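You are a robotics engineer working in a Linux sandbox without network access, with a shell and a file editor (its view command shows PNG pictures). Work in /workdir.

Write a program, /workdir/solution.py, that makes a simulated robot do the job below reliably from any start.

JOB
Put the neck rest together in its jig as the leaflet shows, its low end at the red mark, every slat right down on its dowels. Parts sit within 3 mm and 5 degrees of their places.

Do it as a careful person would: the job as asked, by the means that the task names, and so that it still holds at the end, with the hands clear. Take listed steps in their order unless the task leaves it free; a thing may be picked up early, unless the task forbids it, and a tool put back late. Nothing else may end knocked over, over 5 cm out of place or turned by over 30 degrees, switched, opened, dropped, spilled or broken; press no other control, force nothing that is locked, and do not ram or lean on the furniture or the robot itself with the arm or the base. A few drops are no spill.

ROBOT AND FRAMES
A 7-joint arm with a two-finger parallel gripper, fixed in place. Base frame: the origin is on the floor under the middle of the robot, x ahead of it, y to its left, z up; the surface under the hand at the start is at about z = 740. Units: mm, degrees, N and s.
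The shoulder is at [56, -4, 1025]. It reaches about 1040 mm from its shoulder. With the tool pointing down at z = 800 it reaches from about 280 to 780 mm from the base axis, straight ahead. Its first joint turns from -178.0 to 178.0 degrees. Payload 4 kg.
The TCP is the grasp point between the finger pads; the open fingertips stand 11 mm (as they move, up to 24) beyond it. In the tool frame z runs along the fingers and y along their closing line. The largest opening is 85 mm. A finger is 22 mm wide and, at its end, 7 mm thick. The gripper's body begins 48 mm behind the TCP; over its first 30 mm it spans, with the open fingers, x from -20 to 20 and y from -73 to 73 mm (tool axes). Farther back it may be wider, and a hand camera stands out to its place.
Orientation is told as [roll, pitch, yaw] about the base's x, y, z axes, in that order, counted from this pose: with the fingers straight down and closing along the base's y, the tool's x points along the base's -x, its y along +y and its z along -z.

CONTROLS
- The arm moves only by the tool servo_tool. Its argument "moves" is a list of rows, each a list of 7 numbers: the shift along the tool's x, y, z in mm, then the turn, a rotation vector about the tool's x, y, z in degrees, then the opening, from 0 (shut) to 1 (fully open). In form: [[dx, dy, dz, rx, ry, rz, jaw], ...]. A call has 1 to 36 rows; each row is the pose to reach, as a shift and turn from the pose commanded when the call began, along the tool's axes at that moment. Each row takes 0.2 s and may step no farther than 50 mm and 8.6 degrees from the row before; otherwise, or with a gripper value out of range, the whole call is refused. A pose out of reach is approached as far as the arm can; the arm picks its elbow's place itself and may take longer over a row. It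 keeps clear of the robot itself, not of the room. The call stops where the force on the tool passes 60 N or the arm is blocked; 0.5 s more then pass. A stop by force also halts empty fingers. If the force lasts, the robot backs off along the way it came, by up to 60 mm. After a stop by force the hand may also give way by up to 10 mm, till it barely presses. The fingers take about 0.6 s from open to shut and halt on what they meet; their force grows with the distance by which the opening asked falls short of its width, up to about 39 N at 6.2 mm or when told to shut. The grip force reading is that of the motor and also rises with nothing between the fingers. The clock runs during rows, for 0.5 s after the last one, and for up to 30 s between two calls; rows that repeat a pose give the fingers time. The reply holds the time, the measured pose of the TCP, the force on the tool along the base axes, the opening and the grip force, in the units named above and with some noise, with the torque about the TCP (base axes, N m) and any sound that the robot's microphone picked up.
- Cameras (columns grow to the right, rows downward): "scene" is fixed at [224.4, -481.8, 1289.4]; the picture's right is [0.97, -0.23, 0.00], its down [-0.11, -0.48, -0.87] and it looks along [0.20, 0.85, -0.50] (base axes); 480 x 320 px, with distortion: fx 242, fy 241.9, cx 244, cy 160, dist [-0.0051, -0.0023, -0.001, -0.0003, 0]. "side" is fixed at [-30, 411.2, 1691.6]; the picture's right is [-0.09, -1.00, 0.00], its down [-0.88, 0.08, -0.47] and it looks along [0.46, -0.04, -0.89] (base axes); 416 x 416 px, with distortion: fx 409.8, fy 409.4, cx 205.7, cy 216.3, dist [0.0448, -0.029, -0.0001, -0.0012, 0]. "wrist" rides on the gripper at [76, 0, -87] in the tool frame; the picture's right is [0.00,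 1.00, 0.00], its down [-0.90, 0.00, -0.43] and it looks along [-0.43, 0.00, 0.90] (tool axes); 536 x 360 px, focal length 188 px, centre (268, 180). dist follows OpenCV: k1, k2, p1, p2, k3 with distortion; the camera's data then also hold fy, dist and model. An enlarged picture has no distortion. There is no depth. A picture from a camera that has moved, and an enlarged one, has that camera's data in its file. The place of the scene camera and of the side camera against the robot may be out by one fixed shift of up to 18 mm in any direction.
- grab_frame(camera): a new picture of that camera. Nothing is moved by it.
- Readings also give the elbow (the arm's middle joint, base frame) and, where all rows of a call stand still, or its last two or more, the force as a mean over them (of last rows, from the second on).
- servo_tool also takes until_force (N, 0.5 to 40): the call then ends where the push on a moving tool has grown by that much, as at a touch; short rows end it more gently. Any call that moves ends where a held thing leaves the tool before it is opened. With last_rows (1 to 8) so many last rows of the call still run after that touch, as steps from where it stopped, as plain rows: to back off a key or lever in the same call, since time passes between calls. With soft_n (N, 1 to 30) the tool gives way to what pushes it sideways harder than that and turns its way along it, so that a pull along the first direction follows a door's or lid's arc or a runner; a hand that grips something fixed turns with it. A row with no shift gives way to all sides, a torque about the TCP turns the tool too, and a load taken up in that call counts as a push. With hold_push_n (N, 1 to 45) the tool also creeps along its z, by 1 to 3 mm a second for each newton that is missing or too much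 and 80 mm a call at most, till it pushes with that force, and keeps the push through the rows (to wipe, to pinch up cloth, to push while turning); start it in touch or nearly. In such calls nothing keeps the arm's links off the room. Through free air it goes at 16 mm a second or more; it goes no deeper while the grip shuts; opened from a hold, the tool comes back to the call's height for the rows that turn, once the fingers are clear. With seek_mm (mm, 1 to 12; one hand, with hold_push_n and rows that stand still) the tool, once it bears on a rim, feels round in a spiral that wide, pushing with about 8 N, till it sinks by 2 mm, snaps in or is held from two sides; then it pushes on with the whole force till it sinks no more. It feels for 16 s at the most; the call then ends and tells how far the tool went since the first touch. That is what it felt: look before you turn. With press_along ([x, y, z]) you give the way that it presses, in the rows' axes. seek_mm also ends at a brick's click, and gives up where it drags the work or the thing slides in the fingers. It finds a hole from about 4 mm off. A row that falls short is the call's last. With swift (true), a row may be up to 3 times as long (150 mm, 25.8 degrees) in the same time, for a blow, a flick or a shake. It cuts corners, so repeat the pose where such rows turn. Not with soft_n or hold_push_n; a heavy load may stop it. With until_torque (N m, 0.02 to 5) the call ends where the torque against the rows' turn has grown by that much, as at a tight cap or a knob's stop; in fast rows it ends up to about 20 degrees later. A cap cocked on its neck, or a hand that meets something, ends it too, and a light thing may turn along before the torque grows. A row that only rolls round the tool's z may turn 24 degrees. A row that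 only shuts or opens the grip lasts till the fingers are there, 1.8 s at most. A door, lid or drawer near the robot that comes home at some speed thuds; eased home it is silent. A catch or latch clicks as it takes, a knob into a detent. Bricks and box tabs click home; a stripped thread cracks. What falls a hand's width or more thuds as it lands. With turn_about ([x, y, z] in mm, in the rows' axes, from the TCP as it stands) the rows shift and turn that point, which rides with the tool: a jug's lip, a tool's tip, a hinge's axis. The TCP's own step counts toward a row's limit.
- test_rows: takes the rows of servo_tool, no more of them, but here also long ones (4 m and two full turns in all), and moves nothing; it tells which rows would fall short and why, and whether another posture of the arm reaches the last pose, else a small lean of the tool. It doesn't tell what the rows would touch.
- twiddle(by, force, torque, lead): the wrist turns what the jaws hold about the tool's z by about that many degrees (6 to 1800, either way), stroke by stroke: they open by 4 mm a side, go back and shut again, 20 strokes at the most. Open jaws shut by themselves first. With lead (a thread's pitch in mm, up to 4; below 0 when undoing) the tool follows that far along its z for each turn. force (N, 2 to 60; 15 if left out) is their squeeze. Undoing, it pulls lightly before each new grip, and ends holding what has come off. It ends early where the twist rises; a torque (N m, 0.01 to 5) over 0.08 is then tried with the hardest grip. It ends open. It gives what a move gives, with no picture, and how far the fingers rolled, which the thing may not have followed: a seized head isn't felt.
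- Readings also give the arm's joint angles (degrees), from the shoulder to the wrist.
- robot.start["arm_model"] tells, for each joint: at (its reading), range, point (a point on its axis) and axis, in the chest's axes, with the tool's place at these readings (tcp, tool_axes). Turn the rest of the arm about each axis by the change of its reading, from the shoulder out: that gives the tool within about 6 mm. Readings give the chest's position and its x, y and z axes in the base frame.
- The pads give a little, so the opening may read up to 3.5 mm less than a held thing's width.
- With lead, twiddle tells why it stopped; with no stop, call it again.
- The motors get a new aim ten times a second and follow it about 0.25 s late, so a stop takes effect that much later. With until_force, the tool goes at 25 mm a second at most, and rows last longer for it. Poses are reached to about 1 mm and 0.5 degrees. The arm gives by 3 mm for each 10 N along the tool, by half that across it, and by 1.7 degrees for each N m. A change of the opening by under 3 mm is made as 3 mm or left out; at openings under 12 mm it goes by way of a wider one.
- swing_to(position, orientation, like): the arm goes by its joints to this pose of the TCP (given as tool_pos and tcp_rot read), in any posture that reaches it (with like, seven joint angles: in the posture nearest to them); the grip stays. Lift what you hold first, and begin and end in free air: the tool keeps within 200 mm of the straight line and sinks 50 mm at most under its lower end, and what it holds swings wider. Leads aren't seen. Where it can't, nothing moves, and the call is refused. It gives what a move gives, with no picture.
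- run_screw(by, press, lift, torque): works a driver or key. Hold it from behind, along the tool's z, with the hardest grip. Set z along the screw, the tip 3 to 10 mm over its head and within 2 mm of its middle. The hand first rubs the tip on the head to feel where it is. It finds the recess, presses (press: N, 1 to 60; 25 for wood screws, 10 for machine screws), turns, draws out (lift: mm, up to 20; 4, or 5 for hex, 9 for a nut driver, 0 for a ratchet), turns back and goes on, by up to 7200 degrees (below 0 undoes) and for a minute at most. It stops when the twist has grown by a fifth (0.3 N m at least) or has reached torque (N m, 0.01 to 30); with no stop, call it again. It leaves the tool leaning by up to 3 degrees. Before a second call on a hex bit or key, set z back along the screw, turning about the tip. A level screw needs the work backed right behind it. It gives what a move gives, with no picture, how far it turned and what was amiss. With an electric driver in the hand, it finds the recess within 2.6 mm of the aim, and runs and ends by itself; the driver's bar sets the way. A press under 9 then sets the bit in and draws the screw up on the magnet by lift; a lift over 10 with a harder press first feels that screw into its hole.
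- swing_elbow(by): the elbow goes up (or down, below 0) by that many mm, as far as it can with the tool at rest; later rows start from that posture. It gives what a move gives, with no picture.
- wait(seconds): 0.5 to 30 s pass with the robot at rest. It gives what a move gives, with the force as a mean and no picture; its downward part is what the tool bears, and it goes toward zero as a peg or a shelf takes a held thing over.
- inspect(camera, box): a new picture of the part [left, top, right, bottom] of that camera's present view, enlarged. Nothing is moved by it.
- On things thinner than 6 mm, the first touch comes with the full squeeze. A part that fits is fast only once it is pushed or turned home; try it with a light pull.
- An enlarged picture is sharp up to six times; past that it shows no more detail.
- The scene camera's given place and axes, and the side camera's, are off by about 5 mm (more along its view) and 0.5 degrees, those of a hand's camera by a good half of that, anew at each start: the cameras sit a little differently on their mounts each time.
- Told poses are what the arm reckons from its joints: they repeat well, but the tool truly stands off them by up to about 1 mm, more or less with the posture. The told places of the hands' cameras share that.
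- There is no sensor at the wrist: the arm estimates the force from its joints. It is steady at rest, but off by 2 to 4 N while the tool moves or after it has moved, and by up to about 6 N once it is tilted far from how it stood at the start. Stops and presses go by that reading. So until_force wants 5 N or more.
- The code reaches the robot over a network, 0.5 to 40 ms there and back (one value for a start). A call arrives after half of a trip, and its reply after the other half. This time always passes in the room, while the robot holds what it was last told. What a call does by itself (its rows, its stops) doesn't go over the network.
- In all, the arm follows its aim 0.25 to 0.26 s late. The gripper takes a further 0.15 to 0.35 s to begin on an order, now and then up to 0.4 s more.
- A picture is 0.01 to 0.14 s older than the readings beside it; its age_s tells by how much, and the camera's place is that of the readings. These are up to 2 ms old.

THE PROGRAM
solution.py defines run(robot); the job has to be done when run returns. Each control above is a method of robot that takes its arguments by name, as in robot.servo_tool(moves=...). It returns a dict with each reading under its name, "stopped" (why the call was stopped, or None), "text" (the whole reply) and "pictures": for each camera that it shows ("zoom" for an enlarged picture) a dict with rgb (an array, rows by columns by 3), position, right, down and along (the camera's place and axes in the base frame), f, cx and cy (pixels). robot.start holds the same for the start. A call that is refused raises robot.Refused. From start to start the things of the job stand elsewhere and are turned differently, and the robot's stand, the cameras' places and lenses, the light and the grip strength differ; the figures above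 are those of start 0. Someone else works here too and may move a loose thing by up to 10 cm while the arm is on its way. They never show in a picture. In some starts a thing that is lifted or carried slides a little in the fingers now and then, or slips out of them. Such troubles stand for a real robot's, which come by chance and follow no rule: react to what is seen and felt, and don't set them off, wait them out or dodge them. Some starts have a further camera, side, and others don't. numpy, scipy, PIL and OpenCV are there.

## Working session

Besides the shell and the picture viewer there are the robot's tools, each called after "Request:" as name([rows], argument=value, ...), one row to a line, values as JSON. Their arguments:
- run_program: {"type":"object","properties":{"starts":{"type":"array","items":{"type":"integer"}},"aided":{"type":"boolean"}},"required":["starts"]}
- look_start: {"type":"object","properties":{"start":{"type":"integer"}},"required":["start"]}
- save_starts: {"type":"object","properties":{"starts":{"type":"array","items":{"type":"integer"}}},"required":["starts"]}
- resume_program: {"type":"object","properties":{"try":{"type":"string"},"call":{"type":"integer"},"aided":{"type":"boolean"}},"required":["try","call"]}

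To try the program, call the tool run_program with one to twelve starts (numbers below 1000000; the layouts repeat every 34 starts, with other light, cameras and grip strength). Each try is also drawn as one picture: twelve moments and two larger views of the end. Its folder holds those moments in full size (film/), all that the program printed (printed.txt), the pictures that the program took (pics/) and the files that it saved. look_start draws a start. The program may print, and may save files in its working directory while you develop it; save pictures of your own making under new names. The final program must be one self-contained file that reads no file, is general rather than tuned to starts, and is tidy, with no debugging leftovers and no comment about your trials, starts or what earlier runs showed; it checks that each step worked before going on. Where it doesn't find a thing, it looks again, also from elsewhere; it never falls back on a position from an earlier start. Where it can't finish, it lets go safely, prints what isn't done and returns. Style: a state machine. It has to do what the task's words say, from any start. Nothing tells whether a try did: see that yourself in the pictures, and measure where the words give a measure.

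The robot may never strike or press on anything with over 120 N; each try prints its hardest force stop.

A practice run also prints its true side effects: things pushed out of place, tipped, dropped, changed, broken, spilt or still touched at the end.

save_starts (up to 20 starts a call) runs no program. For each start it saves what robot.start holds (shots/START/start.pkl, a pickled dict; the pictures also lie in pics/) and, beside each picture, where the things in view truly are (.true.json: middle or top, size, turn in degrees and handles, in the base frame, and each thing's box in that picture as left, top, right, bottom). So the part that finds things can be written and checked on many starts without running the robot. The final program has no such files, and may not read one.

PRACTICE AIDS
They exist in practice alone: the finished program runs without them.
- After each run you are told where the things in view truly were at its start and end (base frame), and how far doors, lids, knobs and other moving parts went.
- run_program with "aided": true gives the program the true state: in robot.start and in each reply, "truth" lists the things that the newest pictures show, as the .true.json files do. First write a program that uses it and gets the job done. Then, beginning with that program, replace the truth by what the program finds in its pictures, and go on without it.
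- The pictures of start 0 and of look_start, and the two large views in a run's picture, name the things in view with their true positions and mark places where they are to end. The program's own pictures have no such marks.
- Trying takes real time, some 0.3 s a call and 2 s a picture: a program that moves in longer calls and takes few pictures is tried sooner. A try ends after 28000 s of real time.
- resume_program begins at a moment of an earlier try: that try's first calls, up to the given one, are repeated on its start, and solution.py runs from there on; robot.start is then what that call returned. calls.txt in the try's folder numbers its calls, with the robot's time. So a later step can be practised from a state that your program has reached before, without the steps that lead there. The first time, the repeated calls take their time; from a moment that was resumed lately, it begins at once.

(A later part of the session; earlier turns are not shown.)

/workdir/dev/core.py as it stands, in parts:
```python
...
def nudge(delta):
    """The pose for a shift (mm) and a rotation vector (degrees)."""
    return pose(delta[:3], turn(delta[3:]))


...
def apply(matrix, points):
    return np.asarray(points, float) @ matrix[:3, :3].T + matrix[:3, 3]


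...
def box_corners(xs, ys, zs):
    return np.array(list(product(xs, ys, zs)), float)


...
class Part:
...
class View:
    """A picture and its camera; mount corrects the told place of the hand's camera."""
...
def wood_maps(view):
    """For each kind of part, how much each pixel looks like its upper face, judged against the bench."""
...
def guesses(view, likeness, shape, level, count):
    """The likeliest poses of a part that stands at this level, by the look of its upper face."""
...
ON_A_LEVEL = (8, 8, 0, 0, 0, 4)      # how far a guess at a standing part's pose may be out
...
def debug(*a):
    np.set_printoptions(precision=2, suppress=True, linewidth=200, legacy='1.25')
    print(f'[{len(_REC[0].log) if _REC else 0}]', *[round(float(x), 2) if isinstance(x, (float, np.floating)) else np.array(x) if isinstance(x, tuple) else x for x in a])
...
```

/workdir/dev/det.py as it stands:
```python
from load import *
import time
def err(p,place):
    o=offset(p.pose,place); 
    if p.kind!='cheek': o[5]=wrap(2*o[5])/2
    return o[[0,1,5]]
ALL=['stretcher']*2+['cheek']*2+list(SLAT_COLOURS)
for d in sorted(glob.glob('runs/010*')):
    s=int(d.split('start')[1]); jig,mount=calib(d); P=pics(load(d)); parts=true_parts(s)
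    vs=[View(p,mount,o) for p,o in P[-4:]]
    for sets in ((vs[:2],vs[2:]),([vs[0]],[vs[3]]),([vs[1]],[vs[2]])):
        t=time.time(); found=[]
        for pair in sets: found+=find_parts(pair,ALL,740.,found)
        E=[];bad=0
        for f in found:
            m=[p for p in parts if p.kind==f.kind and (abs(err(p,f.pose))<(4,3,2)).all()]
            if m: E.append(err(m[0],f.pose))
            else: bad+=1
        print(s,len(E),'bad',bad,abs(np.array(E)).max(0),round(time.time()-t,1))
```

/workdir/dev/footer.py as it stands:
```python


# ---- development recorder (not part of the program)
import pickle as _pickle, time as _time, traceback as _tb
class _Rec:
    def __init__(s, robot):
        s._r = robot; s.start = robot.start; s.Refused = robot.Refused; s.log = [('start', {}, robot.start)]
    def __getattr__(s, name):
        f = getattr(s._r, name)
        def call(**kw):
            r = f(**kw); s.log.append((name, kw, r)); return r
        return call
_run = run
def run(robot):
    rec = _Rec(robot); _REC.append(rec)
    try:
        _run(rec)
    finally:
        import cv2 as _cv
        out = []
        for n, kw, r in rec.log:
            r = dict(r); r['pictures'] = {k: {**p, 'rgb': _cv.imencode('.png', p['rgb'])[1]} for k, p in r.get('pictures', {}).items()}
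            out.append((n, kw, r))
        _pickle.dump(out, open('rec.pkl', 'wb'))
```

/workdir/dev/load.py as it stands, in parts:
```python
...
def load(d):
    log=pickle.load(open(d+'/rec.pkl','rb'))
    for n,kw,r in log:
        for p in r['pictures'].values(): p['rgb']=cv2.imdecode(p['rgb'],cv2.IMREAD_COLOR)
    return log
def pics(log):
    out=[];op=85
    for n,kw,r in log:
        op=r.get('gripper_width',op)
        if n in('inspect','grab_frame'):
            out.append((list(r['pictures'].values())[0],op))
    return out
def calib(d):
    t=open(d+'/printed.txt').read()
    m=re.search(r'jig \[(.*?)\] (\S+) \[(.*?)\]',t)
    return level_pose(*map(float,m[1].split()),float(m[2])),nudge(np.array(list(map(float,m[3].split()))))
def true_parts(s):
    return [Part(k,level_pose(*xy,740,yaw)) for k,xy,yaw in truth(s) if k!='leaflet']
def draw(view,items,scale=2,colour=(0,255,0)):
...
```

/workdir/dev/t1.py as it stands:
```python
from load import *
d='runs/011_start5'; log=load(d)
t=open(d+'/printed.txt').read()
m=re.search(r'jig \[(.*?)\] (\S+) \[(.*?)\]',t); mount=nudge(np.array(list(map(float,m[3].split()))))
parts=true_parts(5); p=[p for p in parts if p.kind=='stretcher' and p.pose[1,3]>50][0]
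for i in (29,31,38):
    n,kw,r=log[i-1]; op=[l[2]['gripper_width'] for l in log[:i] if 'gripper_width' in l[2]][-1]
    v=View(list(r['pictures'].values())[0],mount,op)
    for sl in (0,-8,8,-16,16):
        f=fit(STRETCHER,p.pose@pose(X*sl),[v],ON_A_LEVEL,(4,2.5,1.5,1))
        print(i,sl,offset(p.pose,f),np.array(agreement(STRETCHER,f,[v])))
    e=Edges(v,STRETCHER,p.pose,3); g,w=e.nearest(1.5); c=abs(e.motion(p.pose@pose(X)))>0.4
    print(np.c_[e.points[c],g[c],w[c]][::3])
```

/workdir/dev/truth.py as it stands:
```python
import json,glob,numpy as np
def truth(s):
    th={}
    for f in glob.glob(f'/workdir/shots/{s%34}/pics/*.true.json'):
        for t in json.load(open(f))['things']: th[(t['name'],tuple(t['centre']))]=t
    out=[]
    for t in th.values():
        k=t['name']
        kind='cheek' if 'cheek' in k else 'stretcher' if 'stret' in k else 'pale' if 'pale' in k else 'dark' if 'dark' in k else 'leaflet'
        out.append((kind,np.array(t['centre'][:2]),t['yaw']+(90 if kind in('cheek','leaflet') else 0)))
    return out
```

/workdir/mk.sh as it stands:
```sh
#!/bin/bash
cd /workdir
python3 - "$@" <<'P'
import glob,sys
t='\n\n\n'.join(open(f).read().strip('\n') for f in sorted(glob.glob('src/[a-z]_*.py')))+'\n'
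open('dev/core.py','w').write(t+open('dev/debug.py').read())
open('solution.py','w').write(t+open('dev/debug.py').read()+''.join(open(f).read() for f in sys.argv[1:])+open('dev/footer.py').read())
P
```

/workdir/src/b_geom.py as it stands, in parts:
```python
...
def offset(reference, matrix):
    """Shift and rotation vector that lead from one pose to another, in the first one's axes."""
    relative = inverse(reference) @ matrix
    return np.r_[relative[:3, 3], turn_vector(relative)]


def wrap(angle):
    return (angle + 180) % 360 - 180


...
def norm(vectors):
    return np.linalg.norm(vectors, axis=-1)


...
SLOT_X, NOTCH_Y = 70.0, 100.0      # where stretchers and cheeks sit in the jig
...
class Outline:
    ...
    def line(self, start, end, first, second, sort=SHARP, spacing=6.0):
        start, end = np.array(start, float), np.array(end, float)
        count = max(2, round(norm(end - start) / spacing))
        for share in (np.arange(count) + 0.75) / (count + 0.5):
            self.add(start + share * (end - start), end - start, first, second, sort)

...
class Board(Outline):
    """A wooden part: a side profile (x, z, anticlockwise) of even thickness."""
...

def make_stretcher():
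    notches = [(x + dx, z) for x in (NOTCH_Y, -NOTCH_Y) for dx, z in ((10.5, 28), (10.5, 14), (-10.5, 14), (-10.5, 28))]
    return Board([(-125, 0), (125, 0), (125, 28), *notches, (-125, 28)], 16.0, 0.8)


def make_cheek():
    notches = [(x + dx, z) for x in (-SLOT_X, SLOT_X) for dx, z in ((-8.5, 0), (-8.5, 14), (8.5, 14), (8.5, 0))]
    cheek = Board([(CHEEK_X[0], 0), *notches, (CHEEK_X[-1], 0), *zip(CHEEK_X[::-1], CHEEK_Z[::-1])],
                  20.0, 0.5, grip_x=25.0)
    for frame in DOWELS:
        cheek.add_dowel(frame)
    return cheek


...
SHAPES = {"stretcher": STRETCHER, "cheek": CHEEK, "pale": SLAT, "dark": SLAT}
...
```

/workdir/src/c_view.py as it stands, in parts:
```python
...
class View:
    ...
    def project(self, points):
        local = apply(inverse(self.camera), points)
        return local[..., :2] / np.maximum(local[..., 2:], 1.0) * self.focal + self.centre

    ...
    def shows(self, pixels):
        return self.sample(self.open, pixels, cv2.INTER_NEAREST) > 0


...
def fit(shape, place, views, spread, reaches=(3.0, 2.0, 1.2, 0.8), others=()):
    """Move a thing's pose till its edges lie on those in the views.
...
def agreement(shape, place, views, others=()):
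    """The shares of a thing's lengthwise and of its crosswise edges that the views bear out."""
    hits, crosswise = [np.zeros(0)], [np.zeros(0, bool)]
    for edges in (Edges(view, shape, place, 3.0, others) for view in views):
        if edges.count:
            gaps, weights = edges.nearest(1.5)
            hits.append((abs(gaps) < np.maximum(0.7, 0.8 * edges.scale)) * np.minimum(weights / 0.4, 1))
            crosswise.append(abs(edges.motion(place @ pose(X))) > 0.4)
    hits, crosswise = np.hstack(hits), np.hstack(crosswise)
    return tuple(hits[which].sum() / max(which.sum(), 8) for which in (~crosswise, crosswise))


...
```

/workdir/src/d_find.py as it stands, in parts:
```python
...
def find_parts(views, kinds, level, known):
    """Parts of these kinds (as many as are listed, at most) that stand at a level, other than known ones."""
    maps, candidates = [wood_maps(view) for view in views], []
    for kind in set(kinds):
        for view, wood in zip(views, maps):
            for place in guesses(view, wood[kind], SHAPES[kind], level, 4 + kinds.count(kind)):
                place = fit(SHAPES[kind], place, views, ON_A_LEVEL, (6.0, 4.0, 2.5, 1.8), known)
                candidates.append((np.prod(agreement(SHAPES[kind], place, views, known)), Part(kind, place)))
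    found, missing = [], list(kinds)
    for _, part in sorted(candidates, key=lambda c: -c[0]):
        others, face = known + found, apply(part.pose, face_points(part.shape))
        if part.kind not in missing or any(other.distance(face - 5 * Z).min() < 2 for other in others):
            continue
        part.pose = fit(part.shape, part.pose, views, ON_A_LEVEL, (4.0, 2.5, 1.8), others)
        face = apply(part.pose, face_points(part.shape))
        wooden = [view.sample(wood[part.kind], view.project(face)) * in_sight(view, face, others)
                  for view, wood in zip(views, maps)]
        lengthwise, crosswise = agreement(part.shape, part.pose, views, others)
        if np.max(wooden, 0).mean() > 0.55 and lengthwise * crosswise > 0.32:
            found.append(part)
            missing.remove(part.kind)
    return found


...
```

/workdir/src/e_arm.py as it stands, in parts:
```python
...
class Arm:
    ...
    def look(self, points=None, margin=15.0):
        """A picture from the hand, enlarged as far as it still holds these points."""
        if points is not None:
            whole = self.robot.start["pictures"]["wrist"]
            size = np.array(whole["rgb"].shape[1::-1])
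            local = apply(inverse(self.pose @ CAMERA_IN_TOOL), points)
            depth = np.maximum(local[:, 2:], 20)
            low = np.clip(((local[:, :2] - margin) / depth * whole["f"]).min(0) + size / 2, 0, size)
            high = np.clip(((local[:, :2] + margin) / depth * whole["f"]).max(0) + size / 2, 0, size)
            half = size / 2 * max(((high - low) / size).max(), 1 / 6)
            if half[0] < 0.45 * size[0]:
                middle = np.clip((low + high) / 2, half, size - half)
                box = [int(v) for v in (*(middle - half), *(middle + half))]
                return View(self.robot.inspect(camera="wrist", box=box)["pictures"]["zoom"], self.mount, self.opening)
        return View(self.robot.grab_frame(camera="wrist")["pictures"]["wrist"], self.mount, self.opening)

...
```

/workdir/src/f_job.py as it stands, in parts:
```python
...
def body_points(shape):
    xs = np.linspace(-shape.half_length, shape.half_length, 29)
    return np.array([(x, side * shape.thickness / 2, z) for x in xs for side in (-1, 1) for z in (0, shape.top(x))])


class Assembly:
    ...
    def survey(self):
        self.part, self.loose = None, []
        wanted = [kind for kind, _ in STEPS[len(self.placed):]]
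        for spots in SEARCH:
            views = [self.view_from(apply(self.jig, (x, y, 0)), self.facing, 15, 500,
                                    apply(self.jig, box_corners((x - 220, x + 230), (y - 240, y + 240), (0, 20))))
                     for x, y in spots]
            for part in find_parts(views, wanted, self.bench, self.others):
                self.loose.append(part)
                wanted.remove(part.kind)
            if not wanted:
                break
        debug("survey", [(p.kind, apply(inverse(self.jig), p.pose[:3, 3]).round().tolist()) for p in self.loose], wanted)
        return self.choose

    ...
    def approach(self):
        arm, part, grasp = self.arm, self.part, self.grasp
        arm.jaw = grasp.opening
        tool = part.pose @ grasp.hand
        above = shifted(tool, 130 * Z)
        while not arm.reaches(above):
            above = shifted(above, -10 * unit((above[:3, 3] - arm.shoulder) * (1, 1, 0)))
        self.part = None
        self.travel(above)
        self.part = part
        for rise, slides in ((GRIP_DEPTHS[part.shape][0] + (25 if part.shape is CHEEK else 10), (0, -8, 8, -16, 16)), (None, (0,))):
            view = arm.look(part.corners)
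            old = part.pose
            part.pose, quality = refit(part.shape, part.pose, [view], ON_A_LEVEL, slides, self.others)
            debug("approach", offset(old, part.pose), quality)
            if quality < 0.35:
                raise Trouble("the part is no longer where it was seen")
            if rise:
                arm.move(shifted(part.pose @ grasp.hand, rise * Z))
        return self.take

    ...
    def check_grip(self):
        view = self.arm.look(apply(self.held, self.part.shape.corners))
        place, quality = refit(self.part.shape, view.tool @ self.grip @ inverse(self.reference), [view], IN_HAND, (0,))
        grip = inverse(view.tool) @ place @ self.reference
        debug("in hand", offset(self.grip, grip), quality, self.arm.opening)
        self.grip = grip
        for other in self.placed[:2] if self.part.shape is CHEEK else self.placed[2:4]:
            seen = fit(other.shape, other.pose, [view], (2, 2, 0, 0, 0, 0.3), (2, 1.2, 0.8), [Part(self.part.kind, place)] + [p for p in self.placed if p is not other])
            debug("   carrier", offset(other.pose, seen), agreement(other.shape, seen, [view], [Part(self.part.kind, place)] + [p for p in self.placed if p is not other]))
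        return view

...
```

```bash
cd /workdir && cat > dev/t2.py <<'E'
from load import *
d='runs/013_start34'; log=load(d)
t=open(d+'/printed.txt').read()
m=re.search(r'jig \[(.*?)\] (\S+) \[(.*?)\]',t); mount=nudge(np.array(list(map(float,m[3].split()))))
parts=[Part(*p) for p in pickle.load(open(d+'/parts.pkl','rb'))]
out=[draw(View(p,mount,o),[(q.shape,q.pose) for q in parts],1.5) for p,o in pics(log)[-3:]]
out+=[out[0]*0]*(len(out)%2)
cv2.imwrite('view/a.png',np.vstack([np.hstack(out[i:i+2]) for i in range(0,len(out),2)]))
E
python3 dev/t2.py
```

```text
(no output)
```

View /workdir/view/a.png

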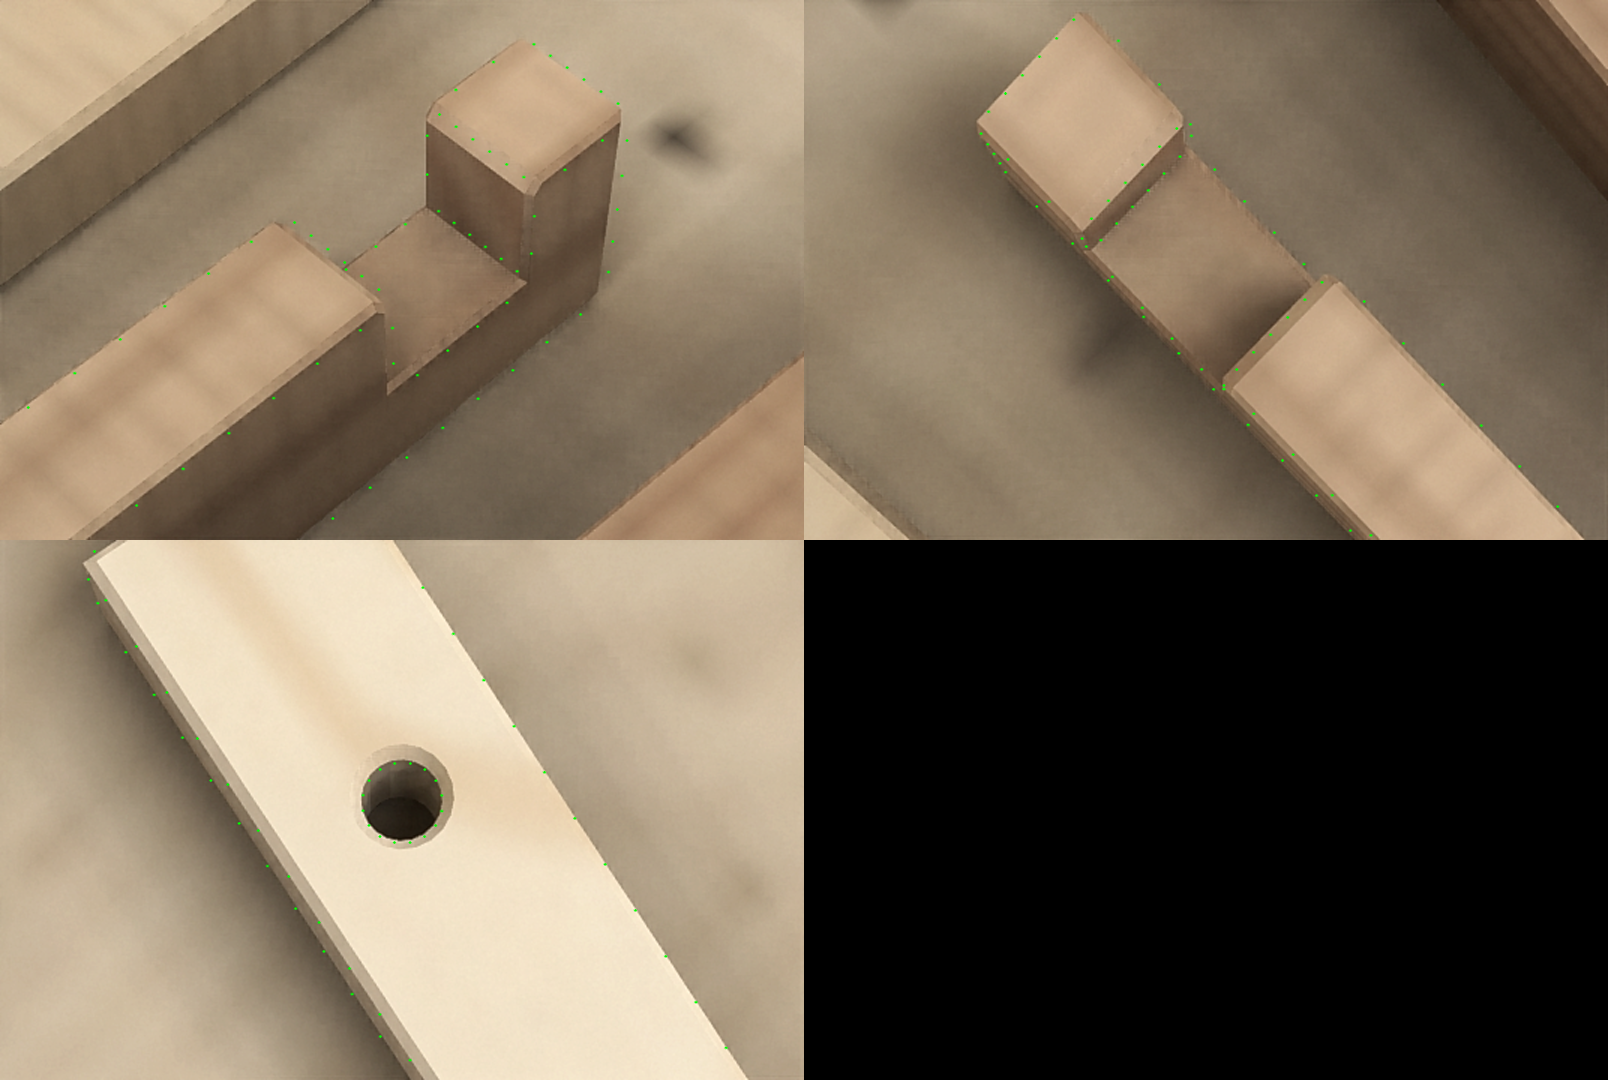

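```bash
cd /workdir && python3 - <<'E'
s=open('src/b_geom.py').read()
old=s[s.index("def make_stretcher"):s.index("def make_cheek")]
new='''def make_stretcher():
    notch = [(12, 28), (10.5, 26.5), (10.5, 14), (-10.5, 14), (-10.5, 26.5), (-12, 28)]
    notches = [(x + dx, z) for x in (NOTCH_Y, -NOTCH_Y) for dx, z in notch]
    return Board([(-125, 0), (125, 0), (125, 28), *notches, (-125, 28)], 16.0, 0.8)


'''
s=s.replace(old,new)
s=s.replace("""        count = max(2, round(norm(end - start) / spacing))
""","""        count = round(norm(end - start) / spacing)
""")
open('src/b_geom.py','w').write(s)
s=open('src/c_view.py').read()
s=s.replace("hits.append((abs(gaps) < np.maximum(0.7, 0.8 * edges.scale)) * np.minimum(weights / 0.4, 1))",
"hits.append(weights * np.exp(-(gaps / np.maximum(0.9, 1.1 * edges.scale)) ** 2))")
s=s.replace('"""The shares of a thing\'s lengthwise and of its crosswise edges that the views bear out."""','"""How well (0 to 1) the views bear out a thing\'s lengthwise edges, and its crosswise ones."""')
open('src/c_view.py','w').write(s)
E
./mk.sh; python3 dev/t1.py | grep -v '^ *\['; cat > dev/det3.py <<'E'
from load import *
def err(p,place):
    o=offset(p.pose,place); 
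    if p.kind!='cheek': o[5]=wrap(2*o[5])/2
    return o[[0,1,5]]
R={}
for d in sorted(glob.glob('runs/010*')):
    s=int(d.split('start')[1]); jig,mount=calib(d); P=pics(load(d)); parts=true_parts(s)
    vs=[View(p,mount,o) for p,o in P[-4:]]
    for vi,pair in ((0,vs[:2]),(3,vs[2:])):
        v=vs[vi]; maps=wood_maps(v)
        for kind,shape in SHAPES.items():
            for g in guesses(v,maps[kind],shape,740.,7):
                f=fit(shape,g,pair,ON_A_LEVEL,(6,4,2.5,1.8)); a=agreement(shape,f,pair)
                m=[p for p in parts if p.kind==kind and (abs(err(p,f))<(4,3,2)).all()]
                R.setdefault((kind,bool(m)),[]).append(a)
for k in sorted(R):
    a=np.array(R[k]); o=np.argsort(a.prod(1)); print(k,len(a),(a[o[:5]] if k[1] else a[o[-5:]]).round(2).tolist())
E
python3 dev/det3.py
```

```text
29 0 [-0.41  0.71 -0.    0.   -0.   -0.3 ] [0.71 0.6 ]
29 -8 [-6.91  0.74 -0.    0.   -0.   -0.32] [0.69 0.23]
29 8 [ 7.12  0.67 -0.    0.   -0.   -0.33] [0.7  0.23]
29 -16 [-14.51   0.81  -0.     0.     0.    -0.35] [0.68 0.27]
29 16 [14.85  0.61 -0.    0.   -0.   -0.3 ] [0.71 0.29]
31 0 [-0.57  0.94 -0.   -0.   -0.   -0.52] [0.66 0.57]
31 -8 [-7.22  0.99 -0.   -0.    0.   -0.44] [0.67 0.34]
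31 8 [ 6.66  0.92 -0.   -0.    0.   -0.39] [0.65 0.23]
31 -16 [-15.98   1.02  -0.     0.     0.    -0.46] [0.65 0.31]
31 16 [13.8   0.82  0.   -0.    0.   -0.44] [0.65 0.28]
38 0 [-0.32  2.   -0.   -0.    0.   -0.84] [0.68 0.67]
38 -8 [-8.68  2.1  -0.   -0.    0.   -0.84] [0.65 0.29]
38 8 [ 7.44  1.88 -0.   -0.    0.   -0.84] [0.67 0.36]
38 -16 [-14.4    2.03  -0.    -0.     0.    -1.04] [0.61 0.26]
38 16 [12.7   1.8  -0.   -0.    0.   -0.86] [0.65 0.73]
('cheek', False) 41 [[0.41, 0.25], [0.47, 0.24], [0.41, 0.27], [0.47, 0.24], [0.48, 0.26]]
('cheek', True) 15 [[0.52, 0.35], [0.5, 0.37], [0.49, 0.45], [0.56, 0.45], [0.55, 0.51]]
('dark', False) 32 [[0.49, 0.19], [0.53, 0.18], [0.52, 0.21], [0.59, 0.2], [0.67, 0.19]]
('dark', True) 16 [[0.55, 0.42], [0.53, 0.55], [0.69, 0.57], [0.7, 0.61], [0.69, 0.64]]
('pale', False) 58 [[0.61, 0.2], [0.48, 0.26], [0.62, 0.25], [0.65, 0.25], [0.7, 0.28]]
('pale', True) 40 [[0.57, 0.55], [0.65, 0.5], [0.74, 0.45], [0.67, 0.54], [0.67, 0.54]]
('stretcher', False) 40 [[0.44, 0.27], [0.41, 0.31], [0.49, 0.29], [0.58, 0.28], [0.62, 0.34]]
('stretcher', True) 16 [[0.56, 0.4], [0.68, 0.42], [0.61, 0.48], [0.65, 0.49], [0.65, 0.51]]
```

```bash
cd /workdir && python3 - <<'E'
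s=open('src/c_view.py').read()
s=s.replace("max(which.sum(), 8)","max(which.sum(), 18)")
open('src/c_view.py','w').write(s)
s=open('src/e_arm.py').read()
s=s.replace("""whole["f"]).max(0) + size / 2, 0, size)
""","""whole["f"]).max(0) + size / 2, 0, size * (1, 0.6))
""")
s=s.replace('"""A picture from the hand, enlarged as far as it still holds these points."""','"""A picture from the hand, enlarged as far as it still holds those of the points above the fingers."""')
open('src/e_arm.py','w').write(s)
s=open('src/d_find.py').read()
s=s.replace("lengthwise * crosswise > 0.32:","lengthwise > 0.42 and crosswise > 0.3:")
open('src/d_find.py','w').write(s)
s=open('src/f_job.py').read()
s=s.replace("if quality < 0.35:","if quality < 0.15:")
s=s.replace("box_corners((x - 220, x + 230), (y - 240, y + 240), (0, 20))","box_corners((x - 220, x + 230), (y - 240, y + 240), (0, 60))")
s=s.replace("""        debug("in hand", offset(self.grip, grip), quality, self.arm.opening)
        self.grip = grip
""","""        face = body_points(self.part.shape)
        before, after = (view.project(apply(view.tool @ g, face)) for g in (self.grip, grip))
        moved = norm(after - before)[view.shows(before)].max() * 110 / view.focal
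        debug("in hand", offset(self.grip, grip), quality, self.arm.opening, "moved", moved)
        if moved > 1.0:
            self.grip = grip
""")
open('src/f_job.py','w').write(s)
E
./mk.sh; python3 dev/det.py
```

```text
34 11 bad 0 [1.42 1.06 0.34] 4.0
34 11 bad 0 [1.66 1.14 0.32] 1.5
34 11 bad 0 [1.47 1.37 0.42] 1.5
35 11 bad 0 [1.21 1.02 0.56] 4.3
35 11 bad 0 [1.29 1.   0.62] 1.6
35 11 bad 0 [1.19 1.22 0.55] 1.5
40 11 bad 0 [1.6  1.76 0.63] 4.1
40 11 bad 0 [1.49 1.81 0.55] 1.5
40 11 bad 0 [1.61 2.86 1.51] 1.4
43 10 bad 0 [1.42 0.77 0.91] 4.2
43 10 bad 0 [2.65 0.96 0.93] 1.5
43 10 bad 1 [1.29 1.63 0.94] 1.3
45 11 bad 0 [1.4  0.72 0.6 ] 4.2
45 11 bad 0 [1.18 0.82 0.62] 1.4
45 11 bad 0 [1.62 0.58 0.65] 1.5
47 11 bad 0 [1.3  1.33 0.34] 4.3
47 11 bad 0 [1.32 1.34 0.34] 1.4
47 11 bad 0 [1.3  1.67 0.39] 1.6
48 11 bad 0 [1.47 1.6  0.63] 3.7
48 11 bad 0 [2.77 1.86 0.66] 1.4
48 10 bad 0 [1.19 1.28 0.6 ] 1.3
64 11 bad 0 [1.66 1.5  0.77] 4.8
64 11 bad 0 [2.04 1.62 0.74] 1.6
64 10 bad 0 [2.07 1.31 0.97] 1.6
```

Request:
run_program(starts=[5])

```text
start 5: the program ran to its end; ended at 393 s after 251 calls; force stops 0; side effects: none; picture: runs/014_start5/film.png
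truly, at the start (base frame, mm): notched stretcher middle [430.0, 16.0, 754.0], turned 0.0 degrees; notched stretcher middle [435.0, 69.0, 754.0], turned -1.0 degrees; dowelled cheek middle [425.0, 240.0, 793.0], turned -88.0 degrees; dowelled cheek middle [461.0, 314.0, 793.0], turned -84.0 degrees; pale drilled slat middle [429.0, -333.0, 747.0], turned -4.0 degrees; dark drilled slat middle [437.0, -515.0, 747.0], turned 178.0 degrees; pale drilled slat middle [499.0, -406.0, 747.0], turned 2.0 degrees; pale drilled slat middle [470.0, -458.0, 747.0], turned 0.0 degrees; pale drilled slat middle [457.0, 128.0, 747.0], turned -2.0 degrees; dark drilled slat middle [470.0, 191.0, 747.0], turned 0.0 degrees; pale drilled slat middle [433.0, -628.0, 747.0], turned 20.0 degrees; leaflet middle [812.0, -44.0, 873.0], turned -88.0 degrees
truly, at the end (base frame, mm): notched stretcher middle [405.0, -150.0, 766.0], turned -90.0 degrees; notched stretcher middle [545.0, -150.0, 766.0], turned -90.0 degrees; dowelled cheek middle [475.0, -250.0, 805.0], turned -90.0 degrees; dowelled cheek middle [475.0, -50.0, 805.0], turned -90.0 degrees; pale drilled slat middle [429.0, -333.0, 747.0], turned -4.0 degrees; dark drilled slat middle [437.0, -515.0, 747.0], turned 178.0 degrees; pale drilled slat middle [435.0, -150.0, 807.0], turned -90.0 degrees; pale drilled slat middle [472.0, -151.0, 820.0], turned -90.0 degrees; pale drilled slat middle [358.0, -150.0, 793.0], turned -90.0 degrees; dark drilled slat middle [397.0, -150.0, 798.0], turned -90.0 degrees; pale drilled slat middle [509.0, -151.0, 835.0], turned -90.0 degrees
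    carrier [-0.25 -0.51 -0.   -0.    0.   -0.19] [0.64 0.64]
[209]    carrier [0. 0. 0. 0. 0. 0.] [0. 0.]
[213] entry [-0.52 -0.37 17.92  0.19 -0.09 -0.4 ]
[214] insert False [ 0.66  0.25  7.93  0.11  0.19 -0.01] [ 1.  1. -2.] time: 336.0 | tool_pos: [461.7, -142.5, 845.2] | tcp_rot: [-23.1, 16.4, 83.2] | contact_force: [1.0, 1.0, -2.0] | moment: [0.05, 0.07, -0.13] | gripper_width: 2
[215] released 32.0 [ 0.55  1.07 -0.58]
[217] before press [-0.11 -0.17  2.44  0.04  0.58 -0.28]
[219] pressed True 0.04 [ 0.9  1.9 -0.2]
[222] verify [ 0.72 -1.05 -0.   -0.    0.   -0.23] 0.45 free [ 0.86 -1.14  0.14 -0.9   0.38 -0.38]
[222] == step 8 pale [ 432.18 -627.59  740.08] [-0.45  0.   27.76] 39.0 5.62 True
[225] approach [-0.29  0.08 -0.   -0.    0.   -0.03] 0.63
[227] approach [-0.24 -0.09  0.   -0.    0.    0.02] 0.55
[232] down [-0.09 -0.08  1.05  0.3  -0.3  -0.16] 40.0
[233] shut 28.9 25.9 [ 1.18  2.66 -0.74] [ 0.    0.43  0.76  0.21  0.2  -0.33]
[234] taken [0.04 0.02 0.   0.   0.   0.05] 0.52 vs plan [-0.6   0.25  0.41 -0.05  0.18 -0.43] free [ 0.67  0.    1.57 -0.02  1.24  0.  ]
[237] in hand [-0.18 -0.01  0.63 -0.01  0.25  0.04] 0.67 28.9 moved 0.12
[237]    carrier [-0.68 -0.74 -0.   -0.    0.   -0.24] [0.57 0.64]
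[237]    carrier [0. 0. 0. 0. 0. 0.] [0. 0.]
[241] entry [-0.8   0.13 18.71 -0.16 -0.2   0.12]
[242] insert False [ 0.3   0.48  6.85  0.01  0.05 -0.25] [ 1.6  1.7 -0.9] time: 378.1 | tool_pos: [499.5, -149.6, 859.1] | tcp_rot: [-25.6, 29.6, 77.1] | contact_force: [1.6, 1.7, -0.9] | moment: [0.05, 0.26, 0.05] | gripper_width: 28
[243] released 32.0 [ 1.59  1.69 -0.59]
[245] before press [ 0.28 -0.16  3.24  0.32  1.45 -0.23]
[247] pressed True -0.03 [-0.7  2.1 -0.4]
[250] verify [ 0.68 -0.2  -0.   -0.   -0.   -0.19] 0.41 free [ 1.14 -0.45 -0.25 -0.67  0.78 -0.5 ]
[250] == step 9 dark [ 436.99 -514.41  740.08] [ 7.26 -0.   27.75] 39.0 0.86 True
Trouble: a move fell short (out of reach or blocked) time: 393.4
tool_pos: [434.7, -474.1, 910.4]
tcp_rot: [0.3, 17.4, 168.1]
contact_force: [0.3, 1.6, 0.3]
moment: [-0.13, -0.01, -0.15]
gripper_width: 40.0
grasp_force: 0.0
joint angles: [-87.5, 85.0, -114.4, 79.3, -88.8, -97.6, 175.6]
elbow: [64.1, -419.0, 1067.1]
out of reach, approached as far as the arm can: row 18 (row 18: joint 7 at its end (1 is at the shoulder); short by 14.0 mm and 3.0 degrees)
joints allow a turn about the tool's z of: [350.0, 0.0]
chest position: [-0.1, -0.1, 1024.8]
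chest axes: [[1.0, 0.0, 0.0], [0.0, 1.0, 0.0], [0.0, 0.0, 1.0]]
```

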